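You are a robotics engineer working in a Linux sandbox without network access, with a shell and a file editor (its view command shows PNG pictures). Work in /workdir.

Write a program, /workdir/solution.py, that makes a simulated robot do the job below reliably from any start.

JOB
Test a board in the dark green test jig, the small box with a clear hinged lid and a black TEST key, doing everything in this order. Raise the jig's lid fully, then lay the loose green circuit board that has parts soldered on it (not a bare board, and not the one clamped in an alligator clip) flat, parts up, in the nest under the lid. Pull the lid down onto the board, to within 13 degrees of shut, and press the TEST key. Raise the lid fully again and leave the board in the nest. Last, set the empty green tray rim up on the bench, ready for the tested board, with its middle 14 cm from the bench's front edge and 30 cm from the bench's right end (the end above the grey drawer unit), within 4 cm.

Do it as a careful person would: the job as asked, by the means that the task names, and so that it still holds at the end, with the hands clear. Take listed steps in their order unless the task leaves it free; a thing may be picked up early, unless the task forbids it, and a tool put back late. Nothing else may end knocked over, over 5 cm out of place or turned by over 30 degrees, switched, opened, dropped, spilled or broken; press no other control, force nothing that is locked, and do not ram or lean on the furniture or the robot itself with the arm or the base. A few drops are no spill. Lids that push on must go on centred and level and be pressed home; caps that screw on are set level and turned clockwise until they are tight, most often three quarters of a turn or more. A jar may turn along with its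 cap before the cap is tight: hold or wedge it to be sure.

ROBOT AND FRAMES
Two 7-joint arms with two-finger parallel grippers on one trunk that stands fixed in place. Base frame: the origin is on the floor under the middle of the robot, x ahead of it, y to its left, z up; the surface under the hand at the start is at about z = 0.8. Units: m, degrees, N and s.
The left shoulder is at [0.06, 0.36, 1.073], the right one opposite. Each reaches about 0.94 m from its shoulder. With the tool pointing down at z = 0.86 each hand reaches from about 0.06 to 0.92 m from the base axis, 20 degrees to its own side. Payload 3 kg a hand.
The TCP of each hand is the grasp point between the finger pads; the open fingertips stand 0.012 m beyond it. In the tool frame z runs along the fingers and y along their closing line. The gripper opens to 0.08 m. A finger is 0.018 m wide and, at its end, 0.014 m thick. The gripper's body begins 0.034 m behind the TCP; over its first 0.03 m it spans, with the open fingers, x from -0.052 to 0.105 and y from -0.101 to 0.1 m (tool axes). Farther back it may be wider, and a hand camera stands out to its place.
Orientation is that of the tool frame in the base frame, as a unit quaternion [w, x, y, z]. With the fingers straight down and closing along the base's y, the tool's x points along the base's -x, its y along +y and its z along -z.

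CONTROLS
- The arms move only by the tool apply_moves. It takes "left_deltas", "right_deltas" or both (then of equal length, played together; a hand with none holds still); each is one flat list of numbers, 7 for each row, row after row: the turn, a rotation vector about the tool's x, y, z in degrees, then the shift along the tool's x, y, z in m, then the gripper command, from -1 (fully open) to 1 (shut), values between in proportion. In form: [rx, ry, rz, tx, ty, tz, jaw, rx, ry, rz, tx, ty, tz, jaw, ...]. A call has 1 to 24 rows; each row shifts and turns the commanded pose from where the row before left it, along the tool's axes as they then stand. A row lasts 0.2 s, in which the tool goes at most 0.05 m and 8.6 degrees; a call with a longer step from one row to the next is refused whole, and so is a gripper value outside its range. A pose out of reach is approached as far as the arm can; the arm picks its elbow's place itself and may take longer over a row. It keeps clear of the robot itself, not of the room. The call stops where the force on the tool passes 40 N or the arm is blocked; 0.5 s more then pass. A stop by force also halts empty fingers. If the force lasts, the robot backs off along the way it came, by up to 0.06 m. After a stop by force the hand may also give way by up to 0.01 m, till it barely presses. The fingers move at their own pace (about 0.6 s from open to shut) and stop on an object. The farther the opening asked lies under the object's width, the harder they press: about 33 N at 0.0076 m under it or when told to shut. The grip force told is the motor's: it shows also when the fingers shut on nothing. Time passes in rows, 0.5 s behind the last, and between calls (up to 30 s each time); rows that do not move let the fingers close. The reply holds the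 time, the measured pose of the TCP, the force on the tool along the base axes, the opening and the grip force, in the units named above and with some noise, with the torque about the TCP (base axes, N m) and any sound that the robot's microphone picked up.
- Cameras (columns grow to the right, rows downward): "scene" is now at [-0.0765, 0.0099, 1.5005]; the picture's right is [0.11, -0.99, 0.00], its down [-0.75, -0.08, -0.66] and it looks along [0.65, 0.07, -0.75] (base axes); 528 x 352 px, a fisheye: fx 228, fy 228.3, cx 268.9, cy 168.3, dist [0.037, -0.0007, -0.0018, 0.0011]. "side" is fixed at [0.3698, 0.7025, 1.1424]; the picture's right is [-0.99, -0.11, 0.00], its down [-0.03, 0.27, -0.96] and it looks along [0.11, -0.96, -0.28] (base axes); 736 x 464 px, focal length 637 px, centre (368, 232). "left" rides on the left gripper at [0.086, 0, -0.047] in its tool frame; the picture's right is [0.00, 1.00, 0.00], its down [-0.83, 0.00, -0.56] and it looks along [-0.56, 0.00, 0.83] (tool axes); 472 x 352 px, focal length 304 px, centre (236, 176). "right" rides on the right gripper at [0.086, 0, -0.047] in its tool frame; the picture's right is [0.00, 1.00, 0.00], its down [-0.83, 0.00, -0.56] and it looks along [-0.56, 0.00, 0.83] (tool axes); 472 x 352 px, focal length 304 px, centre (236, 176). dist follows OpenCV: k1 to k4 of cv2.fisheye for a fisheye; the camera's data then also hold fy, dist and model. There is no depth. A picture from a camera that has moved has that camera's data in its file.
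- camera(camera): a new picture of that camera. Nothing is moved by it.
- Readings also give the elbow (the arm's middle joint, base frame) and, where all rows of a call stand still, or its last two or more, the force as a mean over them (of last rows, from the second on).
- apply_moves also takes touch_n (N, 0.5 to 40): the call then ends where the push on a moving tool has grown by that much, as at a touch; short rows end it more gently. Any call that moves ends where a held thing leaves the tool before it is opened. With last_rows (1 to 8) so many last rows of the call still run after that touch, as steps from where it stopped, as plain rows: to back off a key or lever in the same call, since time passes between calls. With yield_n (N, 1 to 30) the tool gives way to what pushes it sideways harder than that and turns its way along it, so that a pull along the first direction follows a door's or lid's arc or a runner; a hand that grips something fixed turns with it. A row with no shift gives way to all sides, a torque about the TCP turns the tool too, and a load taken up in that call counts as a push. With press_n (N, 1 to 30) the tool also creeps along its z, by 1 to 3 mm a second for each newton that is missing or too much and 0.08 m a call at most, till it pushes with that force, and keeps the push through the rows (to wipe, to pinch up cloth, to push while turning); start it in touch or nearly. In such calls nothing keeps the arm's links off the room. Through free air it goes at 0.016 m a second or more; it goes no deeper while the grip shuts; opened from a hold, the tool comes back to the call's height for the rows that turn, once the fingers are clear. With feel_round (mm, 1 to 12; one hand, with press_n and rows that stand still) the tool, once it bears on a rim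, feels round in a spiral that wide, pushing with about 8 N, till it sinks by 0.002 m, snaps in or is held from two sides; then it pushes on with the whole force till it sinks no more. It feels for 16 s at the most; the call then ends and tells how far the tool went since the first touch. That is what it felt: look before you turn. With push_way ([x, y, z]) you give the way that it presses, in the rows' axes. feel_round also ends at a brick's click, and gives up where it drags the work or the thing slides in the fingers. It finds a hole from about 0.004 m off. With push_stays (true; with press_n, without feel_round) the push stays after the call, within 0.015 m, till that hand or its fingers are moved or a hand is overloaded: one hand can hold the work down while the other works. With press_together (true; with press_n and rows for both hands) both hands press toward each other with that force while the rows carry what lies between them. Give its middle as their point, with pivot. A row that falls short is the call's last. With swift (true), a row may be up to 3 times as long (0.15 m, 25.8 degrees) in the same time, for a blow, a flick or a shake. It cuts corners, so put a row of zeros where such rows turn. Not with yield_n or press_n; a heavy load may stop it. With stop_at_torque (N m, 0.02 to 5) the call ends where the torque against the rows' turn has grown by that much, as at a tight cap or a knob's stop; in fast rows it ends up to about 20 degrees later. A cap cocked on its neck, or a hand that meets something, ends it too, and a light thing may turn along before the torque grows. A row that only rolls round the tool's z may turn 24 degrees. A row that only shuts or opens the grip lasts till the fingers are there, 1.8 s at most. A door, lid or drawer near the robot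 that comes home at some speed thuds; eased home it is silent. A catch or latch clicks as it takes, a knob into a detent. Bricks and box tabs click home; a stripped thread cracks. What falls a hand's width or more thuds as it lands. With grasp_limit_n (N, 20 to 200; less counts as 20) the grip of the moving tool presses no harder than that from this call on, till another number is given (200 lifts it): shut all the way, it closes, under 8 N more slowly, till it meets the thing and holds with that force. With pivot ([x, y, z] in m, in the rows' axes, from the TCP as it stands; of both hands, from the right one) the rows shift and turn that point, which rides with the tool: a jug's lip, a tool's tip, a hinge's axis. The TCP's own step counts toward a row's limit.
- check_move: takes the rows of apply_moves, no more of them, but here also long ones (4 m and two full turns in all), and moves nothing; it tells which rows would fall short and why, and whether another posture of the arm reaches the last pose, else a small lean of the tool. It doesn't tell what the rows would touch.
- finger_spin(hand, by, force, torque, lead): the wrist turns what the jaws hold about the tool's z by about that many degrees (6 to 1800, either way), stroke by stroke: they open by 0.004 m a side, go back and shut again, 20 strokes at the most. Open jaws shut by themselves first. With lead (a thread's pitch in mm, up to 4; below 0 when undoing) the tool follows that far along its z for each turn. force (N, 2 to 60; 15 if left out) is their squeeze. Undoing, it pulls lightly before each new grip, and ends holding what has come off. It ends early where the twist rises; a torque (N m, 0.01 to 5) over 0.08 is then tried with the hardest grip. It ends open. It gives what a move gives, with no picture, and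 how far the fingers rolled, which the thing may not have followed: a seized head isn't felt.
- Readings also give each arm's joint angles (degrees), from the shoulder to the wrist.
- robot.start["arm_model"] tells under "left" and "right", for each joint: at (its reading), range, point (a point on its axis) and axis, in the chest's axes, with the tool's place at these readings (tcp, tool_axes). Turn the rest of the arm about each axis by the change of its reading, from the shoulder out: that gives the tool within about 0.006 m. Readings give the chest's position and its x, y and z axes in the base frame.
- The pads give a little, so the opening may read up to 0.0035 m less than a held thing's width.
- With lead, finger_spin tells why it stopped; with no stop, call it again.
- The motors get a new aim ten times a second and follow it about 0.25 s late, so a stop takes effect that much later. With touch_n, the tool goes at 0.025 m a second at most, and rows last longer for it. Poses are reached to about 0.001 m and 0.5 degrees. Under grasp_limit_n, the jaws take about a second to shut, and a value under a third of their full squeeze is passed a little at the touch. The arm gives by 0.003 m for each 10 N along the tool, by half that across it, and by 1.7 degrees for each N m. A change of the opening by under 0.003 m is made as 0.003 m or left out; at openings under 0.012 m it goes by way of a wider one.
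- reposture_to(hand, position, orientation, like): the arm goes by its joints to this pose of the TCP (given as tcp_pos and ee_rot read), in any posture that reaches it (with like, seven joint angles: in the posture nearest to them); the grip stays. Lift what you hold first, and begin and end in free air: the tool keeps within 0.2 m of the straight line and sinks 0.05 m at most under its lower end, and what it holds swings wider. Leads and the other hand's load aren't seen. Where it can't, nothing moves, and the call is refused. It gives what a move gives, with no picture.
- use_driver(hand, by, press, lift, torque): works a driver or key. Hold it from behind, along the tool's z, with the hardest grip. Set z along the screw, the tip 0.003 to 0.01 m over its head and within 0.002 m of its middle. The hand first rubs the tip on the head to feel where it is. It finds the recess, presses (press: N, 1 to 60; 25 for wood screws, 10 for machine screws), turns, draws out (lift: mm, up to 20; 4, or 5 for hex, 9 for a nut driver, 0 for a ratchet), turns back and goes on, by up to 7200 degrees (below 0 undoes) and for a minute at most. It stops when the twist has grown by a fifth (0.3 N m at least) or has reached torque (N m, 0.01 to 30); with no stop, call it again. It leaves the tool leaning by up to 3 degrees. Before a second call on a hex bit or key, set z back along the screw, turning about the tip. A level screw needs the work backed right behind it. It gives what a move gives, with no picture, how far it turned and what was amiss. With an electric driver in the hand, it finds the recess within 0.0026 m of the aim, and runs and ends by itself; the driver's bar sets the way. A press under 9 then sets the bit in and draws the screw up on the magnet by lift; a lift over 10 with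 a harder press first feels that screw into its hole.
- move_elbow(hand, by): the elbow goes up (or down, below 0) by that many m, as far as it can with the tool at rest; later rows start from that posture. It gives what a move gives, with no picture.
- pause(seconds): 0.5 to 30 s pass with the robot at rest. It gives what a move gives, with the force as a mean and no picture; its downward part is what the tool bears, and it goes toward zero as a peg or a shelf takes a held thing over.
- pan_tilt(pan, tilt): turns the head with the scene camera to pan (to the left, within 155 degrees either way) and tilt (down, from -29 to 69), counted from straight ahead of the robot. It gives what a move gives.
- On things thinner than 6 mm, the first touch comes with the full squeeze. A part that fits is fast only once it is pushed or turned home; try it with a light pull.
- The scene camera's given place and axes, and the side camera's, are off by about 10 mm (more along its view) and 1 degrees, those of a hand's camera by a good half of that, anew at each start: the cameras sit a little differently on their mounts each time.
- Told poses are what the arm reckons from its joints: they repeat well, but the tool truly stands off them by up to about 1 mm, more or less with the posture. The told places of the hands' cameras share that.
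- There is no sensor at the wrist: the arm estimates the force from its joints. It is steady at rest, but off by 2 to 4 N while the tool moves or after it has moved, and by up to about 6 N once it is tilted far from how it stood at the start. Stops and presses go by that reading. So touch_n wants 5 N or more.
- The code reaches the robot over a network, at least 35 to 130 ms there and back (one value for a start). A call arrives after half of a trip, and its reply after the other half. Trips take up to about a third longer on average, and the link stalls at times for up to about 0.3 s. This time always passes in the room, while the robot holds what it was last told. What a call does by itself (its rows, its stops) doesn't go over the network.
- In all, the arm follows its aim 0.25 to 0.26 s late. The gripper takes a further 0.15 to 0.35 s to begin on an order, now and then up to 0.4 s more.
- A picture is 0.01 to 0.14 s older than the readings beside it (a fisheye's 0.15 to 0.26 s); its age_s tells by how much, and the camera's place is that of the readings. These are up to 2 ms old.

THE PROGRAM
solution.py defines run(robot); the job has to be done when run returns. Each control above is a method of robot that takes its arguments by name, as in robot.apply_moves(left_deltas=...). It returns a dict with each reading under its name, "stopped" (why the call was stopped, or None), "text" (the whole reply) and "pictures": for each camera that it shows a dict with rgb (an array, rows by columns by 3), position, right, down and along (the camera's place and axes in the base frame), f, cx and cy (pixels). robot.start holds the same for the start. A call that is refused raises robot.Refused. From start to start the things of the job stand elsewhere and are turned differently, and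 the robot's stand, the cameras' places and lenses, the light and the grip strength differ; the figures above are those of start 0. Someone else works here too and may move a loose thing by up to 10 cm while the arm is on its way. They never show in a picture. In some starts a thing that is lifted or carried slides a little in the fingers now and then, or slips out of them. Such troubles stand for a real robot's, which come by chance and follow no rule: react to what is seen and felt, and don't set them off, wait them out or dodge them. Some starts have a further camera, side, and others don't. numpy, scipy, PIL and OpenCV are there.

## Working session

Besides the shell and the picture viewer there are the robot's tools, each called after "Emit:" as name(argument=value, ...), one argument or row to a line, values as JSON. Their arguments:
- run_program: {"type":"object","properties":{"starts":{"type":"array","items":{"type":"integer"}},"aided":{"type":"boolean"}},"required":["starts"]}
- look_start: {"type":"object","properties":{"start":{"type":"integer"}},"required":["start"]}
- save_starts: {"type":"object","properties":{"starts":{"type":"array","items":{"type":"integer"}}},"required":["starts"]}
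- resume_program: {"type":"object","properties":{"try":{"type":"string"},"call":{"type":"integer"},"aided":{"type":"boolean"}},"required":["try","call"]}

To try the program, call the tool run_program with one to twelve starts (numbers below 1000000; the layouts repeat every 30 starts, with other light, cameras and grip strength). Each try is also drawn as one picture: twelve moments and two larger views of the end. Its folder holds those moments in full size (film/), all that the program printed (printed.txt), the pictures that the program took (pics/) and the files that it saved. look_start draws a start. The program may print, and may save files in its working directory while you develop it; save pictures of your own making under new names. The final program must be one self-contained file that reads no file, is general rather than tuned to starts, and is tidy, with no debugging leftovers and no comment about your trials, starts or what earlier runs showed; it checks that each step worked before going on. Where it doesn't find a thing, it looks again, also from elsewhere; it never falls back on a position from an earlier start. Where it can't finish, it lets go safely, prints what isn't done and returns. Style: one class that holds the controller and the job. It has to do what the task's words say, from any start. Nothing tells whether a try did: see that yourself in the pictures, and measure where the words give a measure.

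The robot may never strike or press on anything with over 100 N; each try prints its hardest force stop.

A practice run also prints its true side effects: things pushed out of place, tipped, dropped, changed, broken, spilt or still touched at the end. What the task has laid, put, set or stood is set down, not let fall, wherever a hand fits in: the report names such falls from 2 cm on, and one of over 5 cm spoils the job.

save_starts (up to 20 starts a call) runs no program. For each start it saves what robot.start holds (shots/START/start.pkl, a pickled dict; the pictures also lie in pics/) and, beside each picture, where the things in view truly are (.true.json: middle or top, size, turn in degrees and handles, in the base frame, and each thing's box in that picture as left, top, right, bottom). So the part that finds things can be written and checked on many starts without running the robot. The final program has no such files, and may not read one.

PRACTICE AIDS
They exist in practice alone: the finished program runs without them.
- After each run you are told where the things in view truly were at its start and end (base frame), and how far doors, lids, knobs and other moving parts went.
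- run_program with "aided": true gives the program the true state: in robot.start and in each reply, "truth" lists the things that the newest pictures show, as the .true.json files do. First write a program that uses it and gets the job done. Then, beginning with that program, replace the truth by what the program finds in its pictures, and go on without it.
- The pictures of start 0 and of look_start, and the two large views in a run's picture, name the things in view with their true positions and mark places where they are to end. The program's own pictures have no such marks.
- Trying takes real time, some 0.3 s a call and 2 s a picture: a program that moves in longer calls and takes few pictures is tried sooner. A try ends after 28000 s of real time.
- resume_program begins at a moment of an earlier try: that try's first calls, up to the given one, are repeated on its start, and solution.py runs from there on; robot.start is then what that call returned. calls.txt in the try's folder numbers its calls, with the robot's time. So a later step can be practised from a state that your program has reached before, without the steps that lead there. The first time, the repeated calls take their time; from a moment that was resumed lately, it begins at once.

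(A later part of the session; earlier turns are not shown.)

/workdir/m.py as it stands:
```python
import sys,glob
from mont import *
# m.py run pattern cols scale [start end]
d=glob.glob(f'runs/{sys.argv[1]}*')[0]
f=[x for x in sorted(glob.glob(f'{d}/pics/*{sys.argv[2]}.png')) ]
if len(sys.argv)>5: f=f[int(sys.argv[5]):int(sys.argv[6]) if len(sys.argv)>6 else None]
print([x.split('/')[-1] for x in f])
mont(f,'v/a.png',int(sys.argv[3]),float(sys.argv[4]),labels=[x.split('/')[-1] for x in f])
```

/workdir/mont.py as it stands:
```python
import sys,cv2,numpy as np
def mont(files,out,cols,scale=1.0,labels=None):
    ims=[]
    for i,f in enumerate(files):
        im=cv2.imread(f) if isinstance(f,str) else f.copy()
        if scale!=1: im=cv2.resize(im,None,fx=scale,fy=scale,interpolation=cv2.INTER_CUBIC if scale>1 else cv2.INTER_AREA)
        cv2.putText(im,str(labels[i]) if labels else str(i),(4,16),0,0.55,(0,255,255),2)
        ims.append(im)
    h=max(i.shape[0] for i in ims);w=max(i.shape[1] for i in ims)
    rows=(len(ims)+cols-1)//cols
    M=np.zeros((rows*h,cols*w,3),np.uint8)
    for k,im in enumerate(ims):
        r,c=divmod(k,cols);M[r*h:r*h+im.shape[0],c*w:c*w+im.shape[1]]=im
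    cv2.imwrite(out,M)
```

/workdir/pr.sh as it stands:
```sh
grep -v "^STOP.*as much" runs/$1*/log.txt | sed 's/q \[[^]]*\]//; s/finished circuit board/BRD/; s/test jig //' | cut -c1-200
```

```bash
cd /workdir; for s in 0 3; do echo == $s; bash pr.sh 010_start$s; done
```

```text
== 0
 r [ 0.5888 -0.1609  0.8903] err [ 0.  -0.9  0.4] 0.36 F [0.3, -2.4, 0.0] open 0.04 0.1   
   > lid {'centre': [0.645, -0.16, 0.851], 'now': -0.0}
 r [ 0.5991 -0.1607  0.8599] err [ 0.3 -0.7 -0. ] 0.19 F [0.4, -2.7, -0.3] open 0.04 0.0   
grip r [ 0.599  -0.1601  0.8601] err [ 0.2 -0.1  0.2] 0.19 F [0.7, -2.9, -1.0] open 0.0239 10.3   
arc r [ 0.6921 -0.1603  0.9335] err [ 0.4 -0.3  0.8] 0.16 F [0.8, -3.5, 2.1] open 0.0239 10.6   
grip r [ 0.6919 -0.1604  0.9322] err [ 0.2 -0.4 -0.5] 0.16 F [2.5, -2.4, 0.6] open 0.0398 0.0   
 r [ 0.6819 -0.1617  0.9619] err [ 0.2 -0.7 -0.8] 0.16 F [0.8, -1.9, -1.2] open 0.0398 0.0   
   > lid {'centre': [0.689, -0.161, 0.887], 'now': 99.7}
   > BRD {'centre': [0.64, 0.15, 0.805], 'yaw': -90.0, 'tilt': 0, 'foot_top_z': [0.803, 0.807]}
 r [ 0.5003 -0.2999  0.9995] err [ 0.3  0.1 -0.5] 0.28 F [1.3, 0.5, -0.2] open 0.0398 0.0   
 l [0.6231 0.1494 0.9234] err [ 0.8 -0.6  0.4] 0.35 F [1.1, 1.1, 1.3] open 0.08 0.0   
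   > BRD {'centre': [0.64, 0.15, 0.805], 'yaw': -90.0, 'tilt': 0, 'foot_top_z': [0.803, 0.807]}
 l [0.6402 0.1408 0.8382] err [ 0.2 -0.8  0.8] 0.31 F [1.0, 1.8, -0.8] open 0.0354 0.1   
   > BRD {'centre': [0.64, 0.15, 0.805], 'yaw': -90.0, 'tilt': 0, 'foot_top_z': [0.803, 0.807]}
 l [0.6409 0.141  0.822 ] err [ 0.9 -0.6  0.6] 0.22 F [0.8, 1.5, -0.2] open 0.0354 0.1   
touch l [0.6406 0.1411 0.8181] err [ 0.6 -0.5  4.7] 0.22 F [-0.1, 0.6, -0.2] open 0.0354 0.1   
grip l [0.6405 0.1413 0.818 ] err [-0.1  0.2  0.9] 0.43 F [-1.0, 0.6, 2.0] open 0.0216 16.2   
 l [0.6404 0.1408 0.8308] err [-0.2 -0.3 -0.3] 0.36 F [-0.2, 2.7, -1.2] open 0.0216 16.1   
   > BRD {'centre': [0.641, 0.15, 0.818], 'yaw': -90.0, 'tilt': 0, 'foot_top_z': [0.816, 0.82]}
STOP stopped in row 6 (left hand): the held thing left the tool; the commanded pose is now the measured one
 l [0.4961 0.1412 0.8312] err [30.1 21.2 12.1] 0.15 F [1.2, 0.8, 0.4] open 0.0168 0.0   
   > BRD {'centre': [0.535, 0.149, 0.802], 'yaw': -78.0, 'tilt': 0, 'foot_top_z': [0.8, 0.804]}
touch l [0.4749 0.1266 0.8149] err [8.9 6.6 8.8] 0.24 F [1.1, -0.4, -1.0] open 0.0168 0.0   
grip l [0.476  0.1268 0.815 ] err [1.1 0.2 0.1] 0.0 F [1.8, -0.8, -1.4] open 0.0359 0.0   
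 l [0.4661 0.1208 0.8637] err [ 0.1  0.8 -0.4] 0.16 F [2.1, 1.8, 0.3] open 0.0359 0.1   
   > BRD {'centre': [0.535, 0.149, 0.802], 'yaw': -78.0, 'tilt': 0, 'foot_top_z': [0.8, 0.804]}
 l [0.4494 0.3507 1.0986] err [-0.6  0.7 -1.4] 0.28 F [0.5, 2.2, -1.3] open 0.0359 0.0   
 r [0.5556 0.1488 0.8573] err [-1.8 -0.2 -0.4] 0.47 F [0.4, -2.1, 1.2] open 0.0398 0.0   
   > BRD {'centre': [0.535, 0.149, 0.802], 'yaw': -78.0, 'tilt': 0, 'foot_top_z': [0.8, 0.804]}
 r [0.5264 0.1626 0.8196] err [-1.8  0.4 -0.1] 0.24 F [2.2, 0.4, -0.6] open 0.015 0.0   
   > BRD {'centre': [0.535, 0.149, 0.802], 'yaw': -78.0, 'tilt': 0, 'foot_top_z': [0.8, 0.804]}
touch r [0.5267 0.1625 0.8155] err [-1.5  0.3  3.8] 0.24 F [2.2, -0.5, 1.1] open 0.015 0.2   
grip r [0.5265 0.1619 0.8156] err [-0.2 -0.6  0.1] 0.16 F [1.9, -0.5, -0.7] open 0.0062 30.5   
   > BRD {'centre': [0.535, 0.149, 0.802], 'yaw': -78.0, 'tilt': 1, 'foot_top_z': [0.8, 0.805]}
 r [0.5271 0.161  0.8615] err [ 0.4 -1.5 -1. ] 0.31 F [1.6, -1.0, -2.1] open 0.0062 30.1   
   > BRD {'centre': [0.536, 0.149, 0.849], 'yaw': -78.0, 'tilt': 1, 'foot_top_z': [0.846, 0.851]}
STOP stopped in row 7 (right hand): the held thing left the tool; the commanded pose is now the measured one
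 r [ 0.5275 -0.0278  0.8627] err [-112.3  118.6    1.2] 5.08 F [1.5, -0.2, -1.2] open 0.0 2.4   
   > BRD {'centre': [0.536, -0.009, 0.802], 'yaw': -61.0, 'tilt': 0, 'foot_top_z': [0.8, 0.804]}
   > nest {'top': [0.646, -0.16, 0.841], 'yaw': -90.0}
 r [ 0.7499 -0.2978  0.86  ] err [ 0.1 -0.4  0.5] 0.38 F [-1.9, -2.1, 0.0] open 0.0 2.9   
touch r [ 0.7499 -0.2974  0.8512] err [0.1 0.  0.7] 0.47 F [-0.2, -1.3, 1.3] open 0.0 3.2   
   > BRD {'centre': [0.536, -0.009, 0.802], 'yaw': -61.0, 'tilt': 0, 'foot_top_z': [0.8, 0.804]}
   > nest {'top': [0.701, -0.172, 0.853], 'yaw': -106.0}
grip r [ 0.7495 -0.2972  0.8504] err [-0.3  0.2 -0.1] 0.49 F [1.4, -1.0, 0.0] open 0.015 0.1   
 r [ 0.7449 -0.2975  0.8958] err [ 0.1 -0.1 -0.7] 0.44 F [2.1, -1.3, -1.8] open 0.015 0.1   
 r [ 0.6643 -0.1604  0.9156] err [ 0.4 -0.4 -0.4] 0.37 F [-0.3, -2.8, 0.5] open 0.0598 0.0   
   > BRD {'centre': [0.536, -0.009, 0.802], 'yaw': -61.0, 'tilt': 0, 'foot_top_z': [0.8, 0.804]}
   > nest {'top': [0.683, -0.162, 0.841], 'yaw': -101.0}
 r [ 0.6645 -0.1599  0.9456] err [ 0.6  0.1 -0.4] 0.23 F [3.7, -2.6, -2.0] open 0.0598 0.1   
 r [ 0.7168 -0.1692  0.9625] err [ 0.4 -0.2 -0.5] 0.25 F [-1.5, -1.0, -1.9] open 0.0398 0.0   
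   > lid {'centre': [0.682, -0.162, 0.851], 'now': -0.0}
 r [ 0.7259 -0.1691  0.933 ] err [-0.5 -0.1  0. ] 0.26 F [1.8, -3.0, 0.6] open 0.0398 0.1   
grip r [ 0.7263 -0.1691  0.933 ] err [-0.1 -0.1  0. ] 0.26 F [2.2, -2.5, 0.7] open 0.0209 0.1   
arc r [ 0.6355 -0.1687  0.8688] err [0.5 0.3 4.9] 0.28 F [-1.9, -3.2, 11.3] open 0.0207 0.3   
grip r [ 0.636  -0.1686  0.8685] err [1.  0.4 4.6] 0.28 F [0.2, -2.2, 0.6] open 0.0398 0.1   
 r [ 0.6255 -0.1687  0.8939] err [ 0.5  0.3 -0. ] 0.23 F [0.9, -1.1, 0.2] open 0.04 0.1   
   > lid {'centre': [0.682, -0.162, 0.851], 'now': -0.0}
   > BRD {'centre': [0.536, -0.009, 0.802], 'yaw': -61.0, 'tilt': 0, 'foot_top_z': [0.8, 0.804]}
 r [ 0.591  -0.1828  0.8319] err [0.3 0.2 0. ] 0.24 F [1.4, -0.9, -0.3] open 0.0 26.3   
press r [ 0.6027 -0.1829  0.8324] err [-2.   0.1  0.5] 0.17 F [-0.1, -1.2, -1.3] open 0.0 25.8   
   > test key {'centre': [0.617, -0.185, 0.822], 'now': 0.0}
   > nest {'top': [0.688, -0.161, 0.841], 'yaw': -99.0}
 r [ 0.5778 -0.1831  0.8808] err [-0.9 -0.1 -1.1] 0.26 F [0.2, -1.1, -0.8] open 0.0 25.5   
   > test key {'centre': [0.617, -0.185, 0.822], 'now': -0.0}
   > nest {'top': [0.688, -0.161, 0.841], 'yaw': -99.0}
 r [ 0.6306 -0.167   0.8893] err [-0.2  0.  -0.6] 0.12 F [1.0, -2.5, -1.3] open 0.04 0.0   
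   > lid {'centre': [0.687, -0.161, 0.851], 'now': -0.0}
STOP stopped in row 4 (right hand): the force on the tool passed its limit at 40 N (the readings are from after the stop); the commanded pose is now the measured one
 r [ 0.6377 -0.167   0.8673] err [-3.1  0.   7.4] 0.19 F [2.6, -2.3, 0.0] open 0.0398 0.0   
grip r [ 0.6375 -0.1668  0.8678] err [-0.2  0.2  0.5] 0.11 F [2.7, 0.0, 0.7] open 0.0212 1.0   
arc r [ 0.7336 -0.1674  0.9319] err [-0.1 -0.4 -0.8] 0.1 F [0.0, 0.2, -0.5] open 0.0209 0.1   
grip r [ 0.7337 -0.1674  0.9319] err [-0.  -0.4 -0.8] 0.1 F [0.0, 0.0, -0.6] open 0.04 0.0   
 r [ 0.7249 -0.1685  0.9617] err [ 0.2 -0.5 -1. ] 0.1 F [2.2, -1.5, -2.6] open 0.04 0.1   
   > lid {'centre': [0.688, -0.162, 0.851], 'now': -0.0}
   > BRD {'centre': [0.536, -0.009, 0.802], 'yaw': -61.0, 'tilt': 0, 'foot_top_z': [0.8, 0.804]}
 r [ 0.6246 -0.1682  0.9828] err [-0.1 -0.2  0.1] 0.34 F [1.9, -0.5, 0.7] open 0.04 0.0   
 r [ 0.4512 -0.1177  0.9757] err [-0.2  0.3  0.5] 0.25 F [1.9, -0.5, -0.5] open 0.04 0.1   
   > green pass tray {'centre': [0.465, -0.118, 0.807], 'yaw': -78.0, 'tilt': 0, 'foot_top_z': [0.8, 0.814]}
 r [ 0.4313 -0.1252  0.855 ] err [-0.4 -0.1 -0. ] 0.16 F [1.3, -1.8, 1.9] open 0.0251 0.2   
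   > green pass tray {'centre': [0.465, -0.118, 0.807], 'yaw': -78.0, 'tilt': 0, 'foot_top_z': [0.8, 0.814]}
 r [ 0.4317 -0.1246  0.8278] err [-0.   0.5  0.8] 0.19 F [0.2, -2.7, -0.4] open 0.0251 0.0   
 r [ 0.4321 -0.1253  0.816 ] err [ 0.4 -0.2  1. ] 0.19 F [0.7, -0.4, 1.6] open 0.0251 0.1   
grip r [ 0.4322 -0.1253  0.8161] err [0.1 0.  0.1] 0.39 F [0.9, -1.2, 1.2] open 0.0025 19.8   
 r [ 0.4059 -0.2068  0.8178] err [-0.8  0.3 -0.2] 0.4 F [0.6, -1.1, -0.2] open 0.0025 19.9   
   > green pass tray {'centre': [0.439, -0.2, 0.809], 'yaw': -78.0, 'tilt': 0, 'foot_top_z': [0.802, 0.816]}
 r [ 0.4061 -0.207   0.8159] err [-0.6  0.1  4.9] 0.33 F [0.8, -2.3, -0.1] open 0.0025 19.9   
grip r [ 0.4061 -0.207   0.8159] err [0. 0. 0.] 0.0 F [0.4, -2.3, -0.2] open 0.0246 0.0   
 r [ 0.4056 -0.2069  0.9147] err [-1.1  0.2 -0.3] 0.21 F [2.2, -2.3, -1.0] open 0.0246 0.1   
   > green pass tray {'centre': [0.446, -0.198, 0.807], 'yaw': -78.0, 'tilt': 0, 'foot_top_z': [0.8, 0.814]}
== 3
 r [ 0.589  -0.0601  0.8901] err [ 0.2 -0.1  0.2] 0.19 F [-0.4, -1.6, 1.2] open 0.04 0.1   
   > lid {'centre': [0.645, -0.06, 0.851], 'now': -0.0}
 r [ 0.5986 -0.0593  0.8605] err [-0.2  0.7  0.6] 0.22 F [0.3, -1.7, 1.0] open 0.04 0.1   
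grip r [ 0.5989 -0.0597  0.8603] err [0.1 0.3 0.4] 0.31 F [0.4, -0.8, 2.0] open 0.0238 16.2   
arc r [ 0.6926 -0.0599  0.9332] err [0.9 0.1 0.5] 0.24 F [0.5, -0.2, 3.6] open 0.0239 17.0   
grip r [ 0.6925 -0.0599  0.9333] err [0.8 0.1 0.6] 0.24 F [1.1, -0.6, 3.4] open 0.0398 0.0   
 r [ 0.6827 -0.0599  0.963 ] err [-0.   0.1  0.3] 0.1 F [0.9, 0.2, 1.2] open 0.0398 0.1   
   > lid {'centre': [0.689, -0.06, 0.887], 'now': 99.9}
   > BRD {'centre': [0.64, 0.25, 0.805], 'yaw': -90.0, 'tilt': 0, 'foot_top_z': [0.803, 0.807]}
 r [ 0.5    -0.299   0.9993] err [ 0.   1.  -0.7] 0.47 F [-0.2, 0.0, 1.3] open 0.0398 0.0   
 l [0.6224 0.2502 0.9226] err [ 0.1  0.2 -0.4] 0.23 F [0.4, -0.8, 0.4] open 0.08 0.0   
   > BRD {'centre': [0.64, 0.25, 0.805], 'yaw': -90.0, 'tilt': 0, 'foot_top_z': [0.803, 0.807]}
 l [0.6402 0.2418 0.8384] err [0.2 0.2 1. ] 0.15 F [-0.1, 0.3, 0.1] open 0.0364 0.1   
   > BRD {'centre': [0.64, 0.25, 0.805], 'yaw': -90.0, 'tilt': 0, 'foot_top_z': [0.803, 0.807]}
 l [0.6404 0.2418 0.8225] err [0.4 0.2 1.1] 0.33 F [-0.6, -0.3, 0.1] open 0.0364 0.1   
touch l [0.64   0.242  0.8175] err [0.  0.4 4.1] 0.24 F [-0.3, -0.3, 1.8] open 0.0364 0.1   
grip l [0.6404 0.2418 0.8175] err [ 0.4 -0.2  1. ] 0.4 F [-0.6, 1.0, 3.7] open 0.0217 23.3   
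 l [0.64   0.2421 0.8307] err [0.  0.1 0.2] 0.34 F [1.2, -0.5, 0.5] open 0.0217 23.4   
   > BRD {'centre': [0.641, 0.251, 0.82], 'yaw': -92.0, 'tilt': 4, 'foot_top_z': [0.817, 0.823]}
 l [0.4668 0.2198 0.8181] err [-0.2 -0.2 -0.4] 0.34 F [-0.5, 0.0, 0.2] open 0.0217 22.9   
   > BRD {'centre': [0.468, 0.228, 0.807], 'yaw': -92.0, 'tilt': 4, 'foot_top_z': [0.804, 0.81]}
touch l [0.4679 0.2198 0.8144] err [ 0.9 -0.2  8.9] 0.34 F [0.5, 0.9, 0.5] open 0.0217 23.9   
grip l [0.4671 0.2198 0.8147] err [-0.8  0.   0.3] 0.0 F [0.5, 0.4, 1.1] open 0.0358 0.2   
 l [0.4658 0.22   0.8638] err [-1.2 -0.   0.3] 0.46 F [0.3, -0.5, -0.2] open 0.0358 0.1   
   > BRD {'centre': [0.467, 0.228, 0.802], 'yaw': -92.0, 'tilt': 0, 'foot_top_z': [0.8, 0.804]}
 l [0.4476 0.3491 1.1006] err [-2.4 -0.9  0.6] 0.43 F [0.4, 0.4, 1.2] open 0.0358 0.0   
 r [0.4872 0.2289 0.859 ] err [-2.2  0.9  1.3] 0.21 F [0.7, 1.5, -0.2] open 0.0398 0.0   
   > BRD {'centre': [0.467, 0.228, 0.802], 'yaw': -92.0, 'tilt': 0, 'foot_top_z': [0.8, 0.804]}
 r [0.4613 0.2431 0.8212] err [-2.3  0.7  1.5] 0.12 F [0.4, -0.1, 3.0] open 0.0148 0.1   
   > BRD {'centre': [0.467, 0.228, 0.802], 'yaw': -92.0, 'tilt': 0, 'foot_top_z': [0.8, 0.804]}
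touch r [0.462  0.2432 0.8157] err [-1.6  0.8  4. ] 0.04 F [1.7, 1.5, 2.5] open 0.0148 0.1   
grip r [0.462  0.2432 0.8158] err [0.  0.  0.1] 0.0 F [1.6, 0.9, 2.9] open 0.0061 36.6   
   > BRD {'centre': [0.468, 0.229, 0.802], 'yaw': -92.0, 'tilt': 0, 'foot_top_z': [0.8, 0.804]}
 r [0.4616 0.243  0.8618] err [-0.4 -0.2 -0.9] 0.12 F [0.1, 0.8, 1.1] open 0.0061 37.1   
   > BRD {'centre': [0.467, 0.229, 0.849], 'yaw': -92.0, 'tilt': 0, 'foot_top_z': [0.847, 0.851]}
STOP stopped in row 6 (right hand): the held thing left the tool; the commanded pose is now the measured one
 r [0.4607 0.0915 0.8615] err [-180.4  137.7    0.7] 0.71 F [1.4, -0.1, 1.4] open 0.0 3.9   
   > BRD {'centre': [0.468, 0.117, 0.802], 'yaw': -91.0, 'tilt': 0, 'foot_top_z': [0.8, 0.804]}
   > nest {'top': [0.647, -0.06, 0.841], 'yaw': -90.0}
 r [ 0.8197 -0.2238  0.8589] err [-0.4 -0.6  0.1] 0.33 F [-0.1, -0.1, 2.0] open 0.0 3.4   
touch r [ 0.8198 -0.2238  0.8585] err [-0.3 -0.6  8.7] 0.69 F [0.1, -0.4, 3.1] open 0.0 4.2   
   > BRD {'centre': [0.468, 0.117, 0.802], 'yaw': -91.0, 'tilt': 0, 'foot_top_z': [0.8, 0.804]}
   > nest {'top': [0.752, -0.098, 0.855], 'yaw': -110.0}
grip r [ 0.8199 -0.2233  0.8586] err [0.1 0.5 0.1] 0.16 F [0.6, -0.5, 4.3] open 0.015 0.1   
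 r [ 0.8154 -0.2218  0.8942] err [ 0.3  1.4 -1.6] 0.53 F [1.2, -0.7, 1.6] open 0.015 0.1   
 r [ 0.6656 -0.0593  0.9138] err [ 0.7  0.7 -2.2] 0.99 F [-0.9, 0.5, -1.3] open 0.0601 0.2   
   > BRD {'centre': [0.468, 0.117, 0.802], 'yaw': -91.0, 'tilt': 0, 'foot_top_z': [0.8, 0.804]}
   > nest {'top': [0.726, -0.081, 0.841], 'yaw': -114.0}
 r [ 0.6658 -0.0585  0.9442] err [ 0.9  1.5 -1.8] 0.33 F [0.6, 0.9, 1.4] open 0.0601 0.0   
 r [ 0.7584 -0.0943  0.9612] err [ 1.   1.7 -1.8] 0.77 F [0.2, -0.7, 3.3] open 0.0401 0.0   
   > lid {'centre': [0.724, -0.081, 0.851], 'now': -0.0}
 r [ 0.7676 -0.0941  0.9308] err [ 0.2  1.9 -2.2] 0.81 F [0.6, 0.2, 1.6] open 0.0401 0.0   
grip r [ 0.7676 -0.094   0.9308] err [ 0.2  2.  -2.2] 0.81 F [0.6, 0.3, 1.5] open 0.0211 0.0   
arc r [ 0.6779 -0.0954  0.8684] err [1.9 0.6 4.5] 0.52 F [2.6, 0.0, 13.9] open 0.0211 0.1   
grip r [ 0.6774 -0.0955  0.8695] err [1.4 0.5 5.6] 0.51 F [-0.7, -0.4, 3.3] open 0.0401 0.1   
 r [ 0.6667 -0.0951  0.8918] err [ 0.7  0.9 -2.1] 0.46 F [0.8, -0.7, 1.5] open 0.0401 0.0   
   > lid {'centre': [0.724, -0.08, 0.851], 'now': -0.0}
   > BRD {'centre': [0.468, 0.117, 0.802], 'yaw': -91.0, 'tilt': 0, 'foot_top_z': [0.8, 0.804]}
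 r [ 0.6307 -0.0851  0.83  ] err [-0.  -0.1 -1.9] 0.49 F [0.2, -0.1, 0.1] open 0.0 30.6   
press r [ 0.6439 -0.0849  0.8298] err [-0.8  0.1 -2.1] 0.64 F [-5.3, -0.7, 1.0] open 0.0 31.1   
   > test key {'centre': [0.659, -0.087, 0.822], 'now': 0.0005}
   > nest {'top': [0.733, -0.079, 0.841], 'yaw': -112.0}
 r [ 0.6185 -0.084   0.8799] err [-0.2  1.  -2. ] 0.46 F [-0.6, -0.9, 1.7] open 0.0 30.1   
   > test key {'centre': [0.659, -0.087, 0.822], 'now': -0.0}
   > nest {'top': [0.733, -0.079, 0.841], 'yaw': -112.0}
 r [ 0.6738 -0.0907  0.8876] err [ 0.   1.3 -2.3] 0.69 F [0.6, -0.1, 0.6] open 0.04 0.0   
   > lid {'centre': [0.732, -0.078, 0.851], 'now': -0.0}
STOP stopped in row 4 (right hand): the force on the tool passed its limit at 40 N (the readings are from after the stop); the commanded pose is now the measured one
 r [ 0.6804 -0.0924  0.8678] err [-3.4 -0.4  7.9] 0.72 F [0.3, 0.0, 2.7] open 0.04 0.0   
grip r [ 0.6802 -0.0914  0.8681] err [-0.2  1.   0.3] 0.11 F [0.9, -0.3, 3.6] open 0.021 0.1   
arc r [ 0.7772 -0.0921  0.9324] err [ 0.5 -0.1 -0.3] 0.19 F [-0.5, 0.8, 1.9] open 0.021 0.1   
grip r [ 0.7771 -0.0921  0.9324] err [ 0.4 -0.1 -0.3] 0.19 F [-0.5, 0.7, 1.9] open 0.04 0.0   
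 r [ 0.7666 -0.0916  0.9628] err [-0.1  0.4  0.1] 0.19 F [0.4, 0.2, 2.4] open 0.04 0.0   
   > lid {'centre': [0.732, -0.079, 0.851], 'now': -0.0}
   > BRD {'centre': [0.468, 0.117, 0.802], 'yaw': -91.0, 'tilt': 0, 'foot_top_z': [0.8, 0.804]}
 r [ 0.6671 -0.0919  0.9823] err [ 0.4  0.1 -0.4] 0.28 F [0.5, 1.1, -0.4] open 0.04 0.0   
 r [0.4368 0.0163 0.9757] err [0.4 0.3 0.5] 0.3 F [0.1, 1.5, -0.4] open 0.04 0.1   
   > green pass tray {'centre': [0.45, 0.016, 0.807], 'yaw': 11.0, 'tilt': 0, 'foot_top_z': [0.8, 0.814]}
 r [ 0.4566 -0.0166  0.8555] err [0.1 0.8 0.5] 0.33 F [0.7, 0.8, 0.3] open 0.025 0.1   
   > green pass tray {'centre': [0.45, 0.016, 0.807], 'yaw': 11.0, 'tilt': 0, 'foot_top_z': [0.8, 0.814]}
 r [ 0.4573 -0.0168  0.8266] err [ 0.8  0.6 -0.4] 0.37 F [0.5, 2.1, 0.3] open 0.025 0.0   
 r [ 0.4571 -0.0163  0.8163] err [0.6 1.1 1.3] 0.22 F [-0.4, 0.9, 2.6] open 0.025 0.0   
grip r [ 0.4569 -0.0166  0.8164] err [0.4 0.8 1.4] 0.32 F [-1.2, 0.3, 3.3] open 0.0025 21.4   
 r [ 0.4467 -0.1329  0.8179] err [ 0.2  0.5 -0.1] 0.25 F [0.5, 1.4, -0.4] open 0.0025 22.0   
   > green pass tray {'centre': [0.44, -0.1, 0.809], 'yaw': 11.0, 'tilt': 0, 'foot_top_z': [0.802, 0.816]}
 r [ 0.4466 -0.1325  0.8163] err [0.1 0.9 5.3] 0.32 F [-0.2, -0.6, 1.3] open 0.0025 21.4   
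grip r [ 0.4466 -0.1325  0.8163] err [0. 0. 0.] 0.0 F [-0.5, -0.5, 1.0] open 0.0245 0.1   
 r [ 0.4469 -0.1339  0.9156] err [ 0.4 -0.5  0.6] 0.36 F [0.1, -0.2, 0.3] open 0.0245 0.2   
   > green pass tray {'centre': [0.44, -0.1, 0.807], 'yaw': 11.0, 'tilt': 0, 'foot_top_z': [0.8, 0.814]}
```

```bash
cd /workdir; for s in 6 8 9; do echo == $s; bash pr.sh 010_start$s | cut -c1-140 | head -48; done
```

```text
== 6
 r [ 0.5882 -0.0596  0.8899] err [-0.6  0.4 -0. ] 0.15 F [-0.7, 0.3, -0.9] open 0.04 0.0   
   > lid {'centre': [0.645, -0.06, 0.851], 'now': -0.0}
 r [ 0.5982 -0.0594  0.8604] err [-0.6  0.6  0.5] 0.15 F [1.1, 1.8, -0.7] open 0.04 0.0   
grip r [ 0.5982 -0.0594  0.8603] err [-0.6  0.6  0.4] 0.19 F [1.3, 1.5, 1.5] open 0.0239 9.7   
arc r [ 0.691  -0.0597  0.9332] err [-0.7  0.3  0.5] 0.19 F [-0.9, 2.1, 1.3] open 0.0239 10.4   
grip r [ 0.6912 -0.0601  0.9326] err [-0.5 -0.1 -0.1] 0.19 F [-0.5, 1.2, 0.7] open 0.0399 0.0   
 r [ 0.6806 -0.0599  0.9622] err [-1.1  0.1 -0.5] 0.19 F [-0.1, 1.4, -2.0] open 0.0399 0.1   
   > lid {'centre': [0.689, -0.06, 0.887], 'now': 100.0}
   > BRD {'centre': [0.64, 0.25, 0.805], 'yaw': -90.0, 'tilt': 0, 'foot_top_z': [0.803, 0.807]}
 r [ 0.4996 -0.2995  0.9997] err [-0.4  0.5 -0.3] 0.57 F [0.9, 1.4, -2.0] open 0.0399 0.1   
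 l [0.6225 0.2503 0.923 ] err [ 0.2  0.3 -0. ] 0.3 F [1.0, -2.1, 0.4] open 0.0799 0.0   
   > BRD {'centre': [0.64, 0.25, 0.805], 'yaw': -90.0, 'tilt': 0, 'foot_top_z': [0.803, 0.807]}
 l [0.6402 0.2417 0.8382] err [0.2 0.1 0.8] 0.26 F [-0.6, 1.0, 0.7] open 0.0357 0.0   
   > BRD {'centre': [0.678, 0.262, 0.805], 'yaw': -92.0, 'tilt': 0, 'foot_top_z': [0.803, 0.807]}
 l [0.6392 0.2422 0.9368] err [-0.8  0.6 -0.6] 0.22 F [1.4, 1.0, -0.2] open 0.0357 0.0   
 l [0.7254 0.2714 0.8375] err [-0.1  0.6  0.1] 0.35 F [2.5, 0.5, 0.8] open 0.0357 0.1   
   > BRD {'centre': [0.727, 0.279, 0.805], 'yaw': -100.0, 'tilt': 0, 'foot_top_z': [0.803, 0.807]}
 l [0.7255 0.2713 0.8218] err [-0.   0.5  0.4] 0.24 F [1.1, 0.3, 2.7] open 0.0357 0.1   
touch l [0.726  0.2717 0.8177] err [0.5 0.9 4.3] 0.14 F [1.2, 0.4, 1.0] open 0.0358 0.2   
grip l [0.7256 0.2713 0.8177] err [-0.4 -0.4  1. ] 0.3 F [0.9, -0.3, 2.0] open 0.0218 14.5   
 l [0.7251 0.2712 0.8306] err [-0.9 -0.5 -0.1] 0.5 F [2.5, -0.4, 0.8] open 0.0218 14.4   
   > BRD {'centre': [0.726, 0.279, 0.819], 'yaw': -98.0, 'tilt': 3, 'foot_top_z': [0.817, 0.822]}
 l [0.465  0.2181 0.8183] err [-1.  -1.9 -0.4] 0.14 F [0.9, -0.2, 1.3] open 0.0218 14.5   
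   > BRD {'centre': [0.464, 0.227, 0.807], 'yaw': -88.0, 'tilt': 2, 'foot_top_z': [0.804, 0.809]}
touch l [0.465  0.2185 0.8146] err [-1.  -1.5  8.9] 0.14 F [-0.5, -1.8, 0.7] open 0.0218 13.9   
grip l [0.465  0.2185 0.8146] err [0. 0. 0.] 0.0 F [-0.6, -1.9, 0.8] open 0.0358 0.1   
 l [0.4654 0.2201 0.8636] err [-0.6  0.1 -0.1] 0.3 F [0.2, -2.2, 0.7] open 0.0358 0.0   
   > BRD {'centre': [0.465, 0.227, 0.802], 'yaw': -88.0, 'tilt': 0, 'foot_top_z': [0.8, 0.804]}
 l [0.4501 0.3498 1.1002] err [ 0.1 -0.2  0.2] 0.0 F [0.1, 0.5, 1.2] open 0.0358 0.1   
 r [0.4872 0.2269 0.858 ] err [-0.2 -0.1  0.3] 0.19 F [0.9, 1.1, -0.7] open 0.0399 0.0   
   > BRD {'centre': [0.465, 0.227, 0.802], 'yaw': -88.0, 'tilt': 0, 'foot_top_z': [0.8, 0.804]}
 r [0.4603 0.2412 0.821 ] err [-0.3  0.   1.3] 0.24 F [0.6, 0.8, -0.5] open 0.0148 0.0   
   > BRD {'centre': [0.465, 0.227, 0.802], 'yaw': -88.0, 'tilt': 0, 'foot_top_z': [0.8, 0.804]}
touch r [0.4605 0.2421 0.8167] err [-0.1  0.9  5. ] 0.19 F [0.1, 0.6, -0.5] open 0.0148 0.1   
grip r [0.4605 0.2412 0.8169] err [ 0.  -0.9  0.2] 0.11 F [-0.2, 0.6, -1.3] open 0.0063 21.8   
   > BRD {'centre': [0.465, 0.227, 0.802], 'yaw': -88.0, 'tilt': 2, 'foot_top_z': [0.8, 0.805]}
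 r [0.4605 0.2412 0.8631] err [ 0.  -0.9 -0.6] 0.15 F [-0.2, 1.2, -0.3] open 0.0063 22.2   
   > BRD {'centre': [0.464, 0.227, 0.849], 'yaw': -88.0, 'tilt': 2, 'foot_top_z': [0.847, 0.852]}
 r [ 0.6429 -0.0466  0.8622] err [-0.1 -0.9  0.1] 0.29 F [0.2, 0.0, -1.1] open 0.0063 22.5   
   > BRD {'centre': [0.646, -0.062, 0.847], 'yaw': -90.0, 'tilt': 2, 'foot_top_z': [0.845, 0.85]}
   > nest {'top': [0.646, -0.06, 0.841], 'yaw': -90.0}
 r [ 0.6426 -0.0444  0.8603] err [-0.4 -0.7  0.2] 0.23 F [1.0, 0.0, -1.3] open 0.0063 22.1   
touch r [ 0.6425 -0.0443  0.86  ] err [-0.5 -0.6  8.9] 0.23 F [0.5, 0.1, -0.6] open 0.0063 22.4   
   > BRD {'centre': [0.646, -0.059, 0.845], 'yaw': -90.0, 'tilt': 2, 'foot_top_z': [0.843, 0.848]}
   > nest {'top': [0.646, -0.06, 0.841], 'yaw': -90.0}
grip r [ 0.6426 -0.0443  0.86  ] err [0.1 0.  0. ] 0.0 F [0.6, -0.1, -0.8] open 0.0153 0.0   
 r [ 0.6387 -0.0446  0.8959] err [ 0.7 -0.9 -1.2] 0.39 F [0.8, 2.4, -1.3] open 0.0153 0.0   
 r [ 0.6648 -0.0609  0.9155] err [ 0.9 -0.9 -0.5] 0.33 F [1.1, -0.9, -0.6] open 0.0602 0.1   
== 8
 r [ 0.6387 -0.1595  0.8901] err [-0.1  0.5  0.2] 0.33 F [1.0, -1.4, -2.2] open 0.04 0.1   
   > lid {'centre': [0.695, -0.16, 0.851], 'now': -0.0}
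 r [ 0.6483 -0.1595  0.8603] err [-0.5  0.5  0.4] 0.27 F [1.6, -1.3, 0.4] open 0.04 0.1   
grip r [ 0.6493 -0.1597  0.8602] err [0.5 0.3 0.3] 0.27 F [0.6, -1.6, 0.2] open 0.0238 17.1   
arc r [ 0.7412 -0.1596  0.9351] err [-0.5  0.4  2.4] 0.28 F [0.9, -0.4, 3.2] open 0.0238 17.8   
grip r [ 0.7412 -0.1598  0.9352] err [-0.5  0.2  2.5] 0.31 F [2.1, -0.8, 0.0] open 0.0398 0.1   
 r [ 0.7388 -0.1607  0.9624] err [ 0.1 -0.7 -0.3] 0.12 F [2.2, 0.9, -1.2] open 0.0398 0.1   
   > lid {'centre': [0.742, -0.16, 0.888], 'now': 93.9}
   > BRD {'centre': [0.69, 0.15, 0.805], 'yaw': -90.0, 'tilt': 0, 'foot_top_z': [0.803, 0.807]}
 r [ 0.4998 -0.3     0.9997] err [-0.2  0.  -0.3] 0.62 F [2.6, -1.4, -2.1] open 0.0398 0.1   
 l [0.6723 0.1506 0.9231] err [-0.   0.6  0.1] 0.38 F [-1.3, -0.1, 0.9] open 0.0799 0.1   
   > BRD {'centre': [0.69, 0.15, 0.805], 'yaw': -90.0, 'tilt': 0, 'foot_top_z': [0.803, 0.807]}
 l [0.6903 0.1417 0.8373] err [ 0.3  0.1 -0.1] 0.24 F [0.2, 2.6, 0.3] open 0.0364 0.1   
   > BRD {'centre': [0.69, 0.15, 0.805], 'yaw': -90.0, 'tilt': 0, 'foot_top_z': [0.803, 0.807]}
 l [0.69   0.1413 0.8222] err [ 0.  -0.3  0.8] 0.24 F [0.8, 2.4, 0.6] open 0.0364 0.0   
touch l [0.6902 0.1416 0.8173] err [ 0.2 -0.   3.9] 0.29 F [0.7, 3.1, 1.7] open 0.0364 0.0   
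grip l [0.69   0.1416 0.8173] err [-0.2  0.   1. ] 0.42 F [0.5, 3.0, 3.6] open 0.0216 23.6   
STOP stopped in row 3 (left hand): the held thing left the tool; the commanded pose is now the measured one
 l [0.6899 0.1418 0.8266] err [-0.3  0.2 -3.7] 0.37 F [-0.6, 0.8, -1.0] open 0.015 0.0   
   > BRD {'centre': [0.693, 0.15, 0.805], 'yaw': -88.0, 'tilt': 0, 'foot_top_z': [0.803, 0.807]}
 l [0.5225 0.1196 0.8185] err [-0.5 -0.4  0.2] 0.12 F [-1.6, 1.4, 0.8] open 0.0181 0.0   
   > BRD {'centre': [0.693, 0.15, 0.805], 'yaw': -88.0, 'tilt': 0, 'foot_top_z': [0.803, 0.807]}
touch l [0.5235 0.1199 0.8144] err [ 0.5 -0.1  9.1] 0.12 F [-1.9, 0.7, 0.7] open 0.0181 0.1   
grip l [0.5235 0.1198 0.8144] err [ 0.  -0.1  0. ] 0.0 F [-2.0, 0.3, 0.1] open 0.036 0.1   
 l [0.5224 0.1199 0.8633] err [-0.6 -0.1 -0. ] 0.12 F [-2.0, 1.4, -0.7] open 0.036 0.2   
   > BRD {'centre': [0.693, 0.15, 0.805], 'yaw': -88.0, 'tilt': 0, 'foot_top_z': [0.803, 0.807]}
 l [0.449  0.3498 1.1008] err [-1.  -0.2  0.8] 0.49 F [-1.5, 1.2, -0.7] open 0.036 0.1   
STOP stopped in row 11 (right hand): the force on the tool passed its limit at 40 N (the readings are from after the stop); the commanded po
 r [0.6872 0.0926 0.8854] err [-28.2 -57.4  24.7] 1.54 F [0.3, -1.2, 1.0] open 0.0399 0.4   
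   > BRD {'centre': [0.693, 0.15, 0.805], 'yaw': -88.0, 'tilt': 0, 'foot_top_z': [0.803, 0.807]}
STOP stopped in row 4 (right hand): the force on the tool passed its limit at 44 N (the readings are from after the stop); the commanded pos
 r [0.6891 0.1356 0.8762] err [  0.5 -28.6  53.5] 8.45 F [1.2, -0.1, -2.6] open 0.0148 0.1   
   > BRD {'centre': [0.693, 0.15, 0.805], 'yaw': -88.0, 'tilt': 0, 'foot_top_z': [0.803, 0.807]}
touch r [0.6893 0.1422 0.8664] err [  0.7 -22.   51.7] 6.65 F [1.3, -2.4, -1.3] open 0.0148 0.0   
grip r [0.6893 0.1422 0.8664] err [0. 0. 0.] 0.11 F [1.2, -2.2, -1.1] open 0.0 15.5   
   > BRD {'centre': [0.693, 0.15, 0.805], 'yaw': -88.0, 'tilt': 0, 'foot_top_z': [0.803, 0.807]}
 r [0.6885 0.1423 0.9139] err [-0.8  0.1  0.5] 0.35 F [1.9, -2.1, -3.3] open 0.0 15.9   
   > BRD {'centre': [0.693, 0.15, 0.805], 'yaw': -88.0, 'tilt': 0, 'foot_top_z': [0.803, 0.807]}
 r [ 0.6976 -0.1675  0.9571] err [-0.6  0.   0.2] 0.12 F [2.4, -1.0, 1.4] open 0.0 15.3   
   > BRD {'centre': [0.693, 0.15, 0.805], 'yaw': -88.0, 'tilt': 0, 'foot_top_z': [0.803, 0.807]}
   > nest {'top': [0.703, -0.16, 0.841], 'yaw': -90.0}
 r [ 0.7072 -0.4768  0.9549] err [-1.   0.7  0. ] 0.23 F [2.5, 1.5, -0.9] open 0.0 15.7   
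touch r [ 0.707  -0.4776  0.9452] err [-1.2 -0.1 -0.7] 0.12 F [1.9, -1.2, -2.6] open 0.0 14.9   
   > BRD {'centre': [0.693, 0.15, 0.805], 'yaw': -88.0, 'tilt': 0, 'foot_top_z': [0.803, 0.807]}
   > nest {'top': [0.703, -0.16, 0.841], 'yaw': -90.0}
grip r [ 0.7071 -0.4776  0.9453] err [-1.1 -0.1 -0.6] 0.12 F [1.9, -0.9, -2.9] open 0.015 0.0   
 r [ 0.7022 -0.4777  0.9911] err [-1.  -0.2 -0.8] 0.12 F [1.2, -2.0, -1.3] open 0.015 0.1   
 r [ 0.72   -0.1593  0.9159] err [-0.9  0.7 -0.1] 0.14 F [1.1, 0.4, -1.6] open 0.0598 0.0   
== 9
 r [ 0.5383 -0.0603  0.8896] err [-0.5 -0.3 -0.3] 0.27 F [0.0, -0.5, -0.4] open 0.0399 0.0   
   > lid {'centre': [0.595, -0.06, 0.851], 'now': -0.0}
 r [ 0.5486 -0.06    0.8597] err [-0.2  0.  -0.2] 0.25 F [-0.3, -1.3, -0.1] open 0.0399 0.0   
grip r [ 0.5487 -0.06    0.8598] err [-0.1  0.  -0.1] 0.25 F [0.0, -1.3, -0.2] open 0.0238 10.1   
arc r [ 0.6414 -0.06    0.9329] err [-0.3  0.   0.2] 0.23 F [-2.4, 0.2, 0.8] open 0.0241 9.2   
grip r [ 0.6414 -0.0601  0.9328] err [-0.3 -0.1  0.1] 0.12 F [-1.0, -1.1, -0.4] open 0.0399 0.1   
 r [ 0.6316 -0.0597  0.9621] err [-0.1  0.3 -0.6] 0.23 F [0.0, -1.1, -0.1] open 0.0399 0.1   
   > lid {'centre': [0.639, -0.06, 0.887], 'now': 100.0}
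   > BRD {'centre': [0.59, 0.25, 0.805], 'yaw': -90.0, 'tilt': 0, 'foot_top_z': [0.803, 0.807]}
 r [ 0.4995 -0.2998  1.    ] err [-0.5  0.2  0. ] 0.32 F [0.5, 0.0, 0.6] open 0.0399 0.1   
 l [0.5719 0.2498 0.9228] err [-0.4 -0.2 -0.2] 0.24 F [0.5, 1.3, 0.7] open 0.0801 0.1   
   > BRD {'centre': [0.59, 0.25, 0.805], 'yaw': -90.0, 'tilt': 0, 'foot_top_z': [0.803, 0.807]}
 l [0.5897 0.2415 0.8374] err [-0.3 -0.1  0. ] 0.4 F [-0.3, 1.5, -2.1] open 0.036 0.0   
   > BRD {'centre': [0.59, 0.25, 0.805], 'yaw': -90.0, 'tilt': 0, 'foot_top_z': [0.803, 0.807]}
 l [0.5897 0.2414 0.822 ] err [-0.3 -0.2  0.6] 0.26 F [-0.3, 0.5, -2.0] open 0.036 0.0   
touch l [0.5898 0.2413 0.8173] err [-0.2 -0.3  3.9] 0.21 F [-0.3, 0.2, -3.0] open 0.036 0.1   
grip l [0.5902 0.2414 0.8172] err [0.4 0.1 0.9] 0.38 F [-0.5, -0.2, -0.5] open 0.022 14.8   
 l [0.5899 0.2407 0.8301] err [ 0.1 -0.6 -0.2] 0.42 F [-0.6, 1.2, -2.8] open 0.022 14.9   
   > BRD {'centre': [0.59, 0.25, 0.819], 'yaw': -88.0, 'tilt': 2, 'foot_top_z': [0.817, 0.822]}
 l [0.4158 0.2199 0.8182] err [-0.2 -0.1 -0.1] 0.39 F [0.8, 2.6, -1.8] open 0.022 14.6   
   > BRD {'centre': [0.416, 0.229, 0.807], 'yaw': -88.0, 'tilt': 2, 'foot_top_z': [0.805, 0.81]}
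touch l [0.4161 0.2197 0.8143] err [ 0.1 -0.3  9. ] 0.3 F [1.4, 1.6, -0.9] open 0.022 15.1   
grip l [0.4161 0.2197 0.8144] err [0.  0.  0.1] 0.11 F [1.3, 1.6, -0.8] open 0.036 0.1   
 l [0.4168 0.2199 0.8631] err [ 0.8 -0.1 -0.2] 0.09 F [-1.0, 0.8, -1.8] open 0.036 0.1   
   > BRD {'centre': [0.416, 0.229, 0.802], 'yaw': -88.0, 'tilt': 0, 'foot_top_z': [0.8, 0.804]}
 l [0.4494 0.3505 1.0996] err [-0.6  0.5 -0.4] 0.41 F [0.7, -0.4, -2.4] open 0.036 0.0   
 r [0.4378 0.2234 0.8577] err [-0.6 -5.6  0. ] 0.23 F [0.2, -0.2, -0.3] open 0.0399 0.1   
   > BRD {'centre': [0.416, 0.229, 0.802], 'yaw': -88.0, 'tilt': 0, 'foot_top_z': [0.8, 0.804]}
 r [0.4114 0.2378 0.8202] err [-0.2 -5.4  0.5] 0.19 F [0.0, -0.3, 0.1] open 0.015 0.0   
   > BRD {'centre': [0.416, 0.229, 0.802], 'yaw': -88.0, 'tilt': 0, 'foot_top_z': [0.8, 0.804]}
touch r [0.4114 0.2379 0.8179] err [-0.2 -5.3  6.2] 0.24 F [-0.6, -0.6, 1.5] open 0.015 0.1   
grip r [0.4113 0.2378 0.8181] err [-0.1 -0.1  0.2] 0.0 F [-0.4, -0.9, 0.7] open 0.0 0.0   
   > BRD {'centre': [0.416, 0.226, 0.802], 'yaw': -89.0, 'tilt': 0, 'foot_top_z': [0.8, 0.804]}
 r [0.4104 0.2378 0.8644] err [-1.  -0.1 -0.5] 0.33 F [0.1, 0.1, -1.3] open 0.0 0.0   
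   > BRD {'centre': [0.416, 0.226, 0.802], 'yaw': -89.0, 'tilt': 0, 'foot_top_z': [0.8, 0.804]}
 r [ 0.5917 -0.0473  0.9117] err [1.1 0.8 1.3] 0.55 F [-0.5, 0.3, 0.5] open 0.0 0.1   
   > BRD {'centre': [0.416, 0.226, 0.802], 'yaw': -89.0, 'tilt': 0, 'foot_top_z': [0.8, 0.804]}
   > nest {'top': [0.596, -0.06, 0.841], 'yaw': -90.0}
 r [ 0.7732 -0.3327  0.9115] err [2.6 1.4 3.1] 0.29 F [1.0, -1.0, -0.3] open 0.0 0.0   
touch r [ 0.7732 -0.3323  0.9018] err [2.6 1.8 2.4] 0.47 F [-0.6, -1.4, 0.6] open 0.0 0.0   
   > BRD {'centre': [0.416, 0.226, 0.802], 'yaw': -89.0, 'tilt': 0, 'foot_top_z': [0.8, 0.804]}
   > nest {'top': [0.596, -0.06, 0.841], 'yaw': -90.0}
grip r [ 0.7731 -0.3322  0.9018] err [2.5 1.9 2.4] 0.47 F [-0.5, -1.3, 0.6] open 0.015 0.1   
 r [ 0.7677 -0.3326  0.9481] err [2.1 1.5 2.7] 0.47 F [1.0, -0.2, -0.6] open 0.015 0.1   
 r [ 0.6159 -0.0603  0.9173] err [ 2.  -0.3  1.3] 0.61 F [0.1, -0.1, 0.4] open 0.0598 0.1   
   > BRD {'centre': [0.416, 0.226, 0.802], 'yaw': -89.0, 'tilt': 0, 'foot_top_z': [0.8, 0.804]}
   > nest {'top': [0.596, -0.056, 0.841], 'yaw': -89.0}
 r [ 0.6154 -0.0595  0.9465] err [1.5 0.5 0.5] 0.63 F [1.0, 0.1, 0.0] open 0.0598 0.0   
```

```bash
cd /workdir; cat ba.py; ls runs/010_start4*/ runs/010_start4*/pics | head -60; python m.py 010_start4 '' 4 1.0 0 16
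```

```text
import json,glob,cv2,numpy as np,itertools
from scipy.spatial.transform import Rotation as Rot
from scipy.optimize import least_squares
np.set_printoptions(precision=4,suppress=True,linewidth=200)
def load(f):
    d=json.load(open(f[:-4]+'.json')); d={k:(np.array(v) if isinstance(v,list) else v) for k,v in d.items()}
    d['rgb']=cv2.imread(f)[:,:,::-1].copy(); d['file']=f
    return d
def cam(p,m=np.zeros(6)):
    R=np.c_[p['right'],p['down'],p['along']]
    U,_,V=np.linalg.svd(R);R=U@V
    return p['position']+R@m[:3], R@Rot.from_rotvec(m[3:6]).as_matrix()
def proj(p,m,X):
    c,R=cam(p,m); q=(np.atleast_2d(X)-c)@R
    f=p['f']*(1+(m[6] if len(m)>6 else 0))
    return q[:,:2]/q[:,2:]*f+[p['cx']-.5,p['cy']-.5]
def rays(p,m,uv):
    c,R=cam(p,m); uv=np.atleast_2d(uv)
    f=p['f']*(1+(m[6] if len(m)>6 else 0))
    d=np.c_[(uv-[p['cx']-.5,p['cy']-.5])/f,np.ones(len(uv))]@R.T
    return c,d/np.linalg.norm(d,axis=1)[:,None]
def onz(p,m,uv,z):
    c,d=rays(p,m,uv); return c+d*((z-c[2])/d[:,2])[:,None]
def rect(p,m,x0,y0,z,half,res,yaw=0):
    n=int(round(2*half/res)); g=(np.arange(n)+.5)*res-half
    U,V=np.meshgrid(g,g)  # col=+y, row=+x
    a=np.radians(yaw)
    X=np.c_[x0+(V*np.cos(a)-U*np.sin(a)).ravel(),y0+(V*np.sin(a)+U*np.cos(a)).ravel(),np.full(n*n,z)]
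    uv=proj(p,m,X).astype(np.float32).reshape(n,n,2)
    return cv2.remap(p['rgb'],uv[...,0],uv[...,1],cv2.INTER_CUBIC)
def bundle(P,zs=(0.8,),focal=False):
    sift=cv2.SIFT_create(contrastThreshold=0.015); F=[]
    for p in P:
        g=cv2.cvtColor(p['rgb'],cv2.COLOR_RGB2GRAY); mask=np.full(g.shape,255,np.uint8); mask[265:]=0
        g=cv2.resize(g,None,fx=2,fy=2,interpolation=cv2.INTER_CUBIC);mask=cv2.resize(mask,None,fx=2,fy=2)
        k,d=sift.detectAndCompute(g,mask); F.append(((np.array([q.pt for q in k])-0.25+.5)/2-.5,d))
    M=[]
    for i,j in itertools.combinations(range(len(P)),2):
        if np.linalg.norm(P[i]['position']-P[j]['position'])<0.015: continue
        ms=[a for a,b in cv2.BFMatcher().knnMatch(F[i][1],F[j][1],k=2) if a.distance<.7*b.distance]
        if len(ms)<6: continue
        M.append((i,j,F[i][0][[a.queryIdx for a in ms]],F[j][0][[a.trainIdx for a in ms]]))
    def res(m,ret=False):
        out=[];XX=[]
        for i,j,a,b in M:
            c1,d1=rays(P[i],m,a);c2,d2=rays(P[j],m,b)
            w=c2-c1;dd=(d1*d2).sum(1);t1=(d1@w-dd*(d2@w))/(1-dd**2+1e-9);t2=(dd*(d1@w)-d2@w)/(1-dd**2+1e-9)
            n=np.cross(d1,d2);n/=np.linalg.norm(n,axis=1)[:,None]
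            out.append((n@w)/(np.abs(t1)+np.abs(t2)+1e-6)*2*304);XX.append(c1+d1*t1[:,None])
        if ret: return np.concatenate(out),np.concatenate(XX)
        return np.r_[np.concatenate(out),m[:3]/0.01,m[3:6]/0.02,m[6:]/0.02]
    m=np.zeros(7 if focal else 6)
    for sc in (8,2,.5):
        m=least_squares(res,m,loss='cauchy',f_scale=sc,x_scale=0.001).x
    r,X=res(m,True)
    return m,r,X
if __name__=='__main__':
    import sys
    fs=sorted(glob.glob(f'runs/{sys.argv[1]}*/pics/*{sys.argv[2]}.png'))
    P=[load(f) for f in fs][int(sys.argv[3]):]
    for fo in (False,True):
        m,r,X=bundle(P,focal=fo)
        print('t mm',m[:3]*1000,'rot deg',np.degrees(m[3:6]),m[6:],'n',len(r),'inl',(abs(r)<1).sum(),'med',np.median(abs(r)))
        h,e=np.histogram(X[abs(r)<1,2],bins=np.arange(.79,.86,.001)); print([(round(a,3),int(b)) for a,b in zip(e.tolist(),h) if b>8])
runs/010_start4/:
calls.txt
film
film.png
log.txt
pics
printed.txt
solution.py

runs/010_start4/pics:
000_left.json
000_left.png
000_right.json
000_right.png
000_scene.json
000_scene.png
000_side.json
000_side.png
002_right.json
002_right.png
009_right.json
009_right.png
013_left.json
013_left.png
015_left.json
015_left.png
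021_left.json
021_left.png
024_left.json
024_left.png
028_left.json
028_left.png
032_right.json
032_right.png
035_right.json
035_right.png
038_right.json
038_right.png
041_right.json
041_right.png
043_right.json
043_right.png
047_right.json
047_right.png
052_right.json
052_right.png
055_right.json
055_right.png
063_right.json
063_right.png
066_right.json
066_right.png
070_right.json
070_right.png
073_right.json
073_right.png
080_right.json
080_right.png
083_right.json
083_right.png
['000_left.png', '000_right.png', '000_scene.png', '000_side.png', '002_right.png', '009_right.png', '013_left.png', '015_left.png', '021_left.png', '024_left.png', '028_left.png', '032_right.png', '035_right.png', '038_right.png', '041_right.png', '043_right.png']
```

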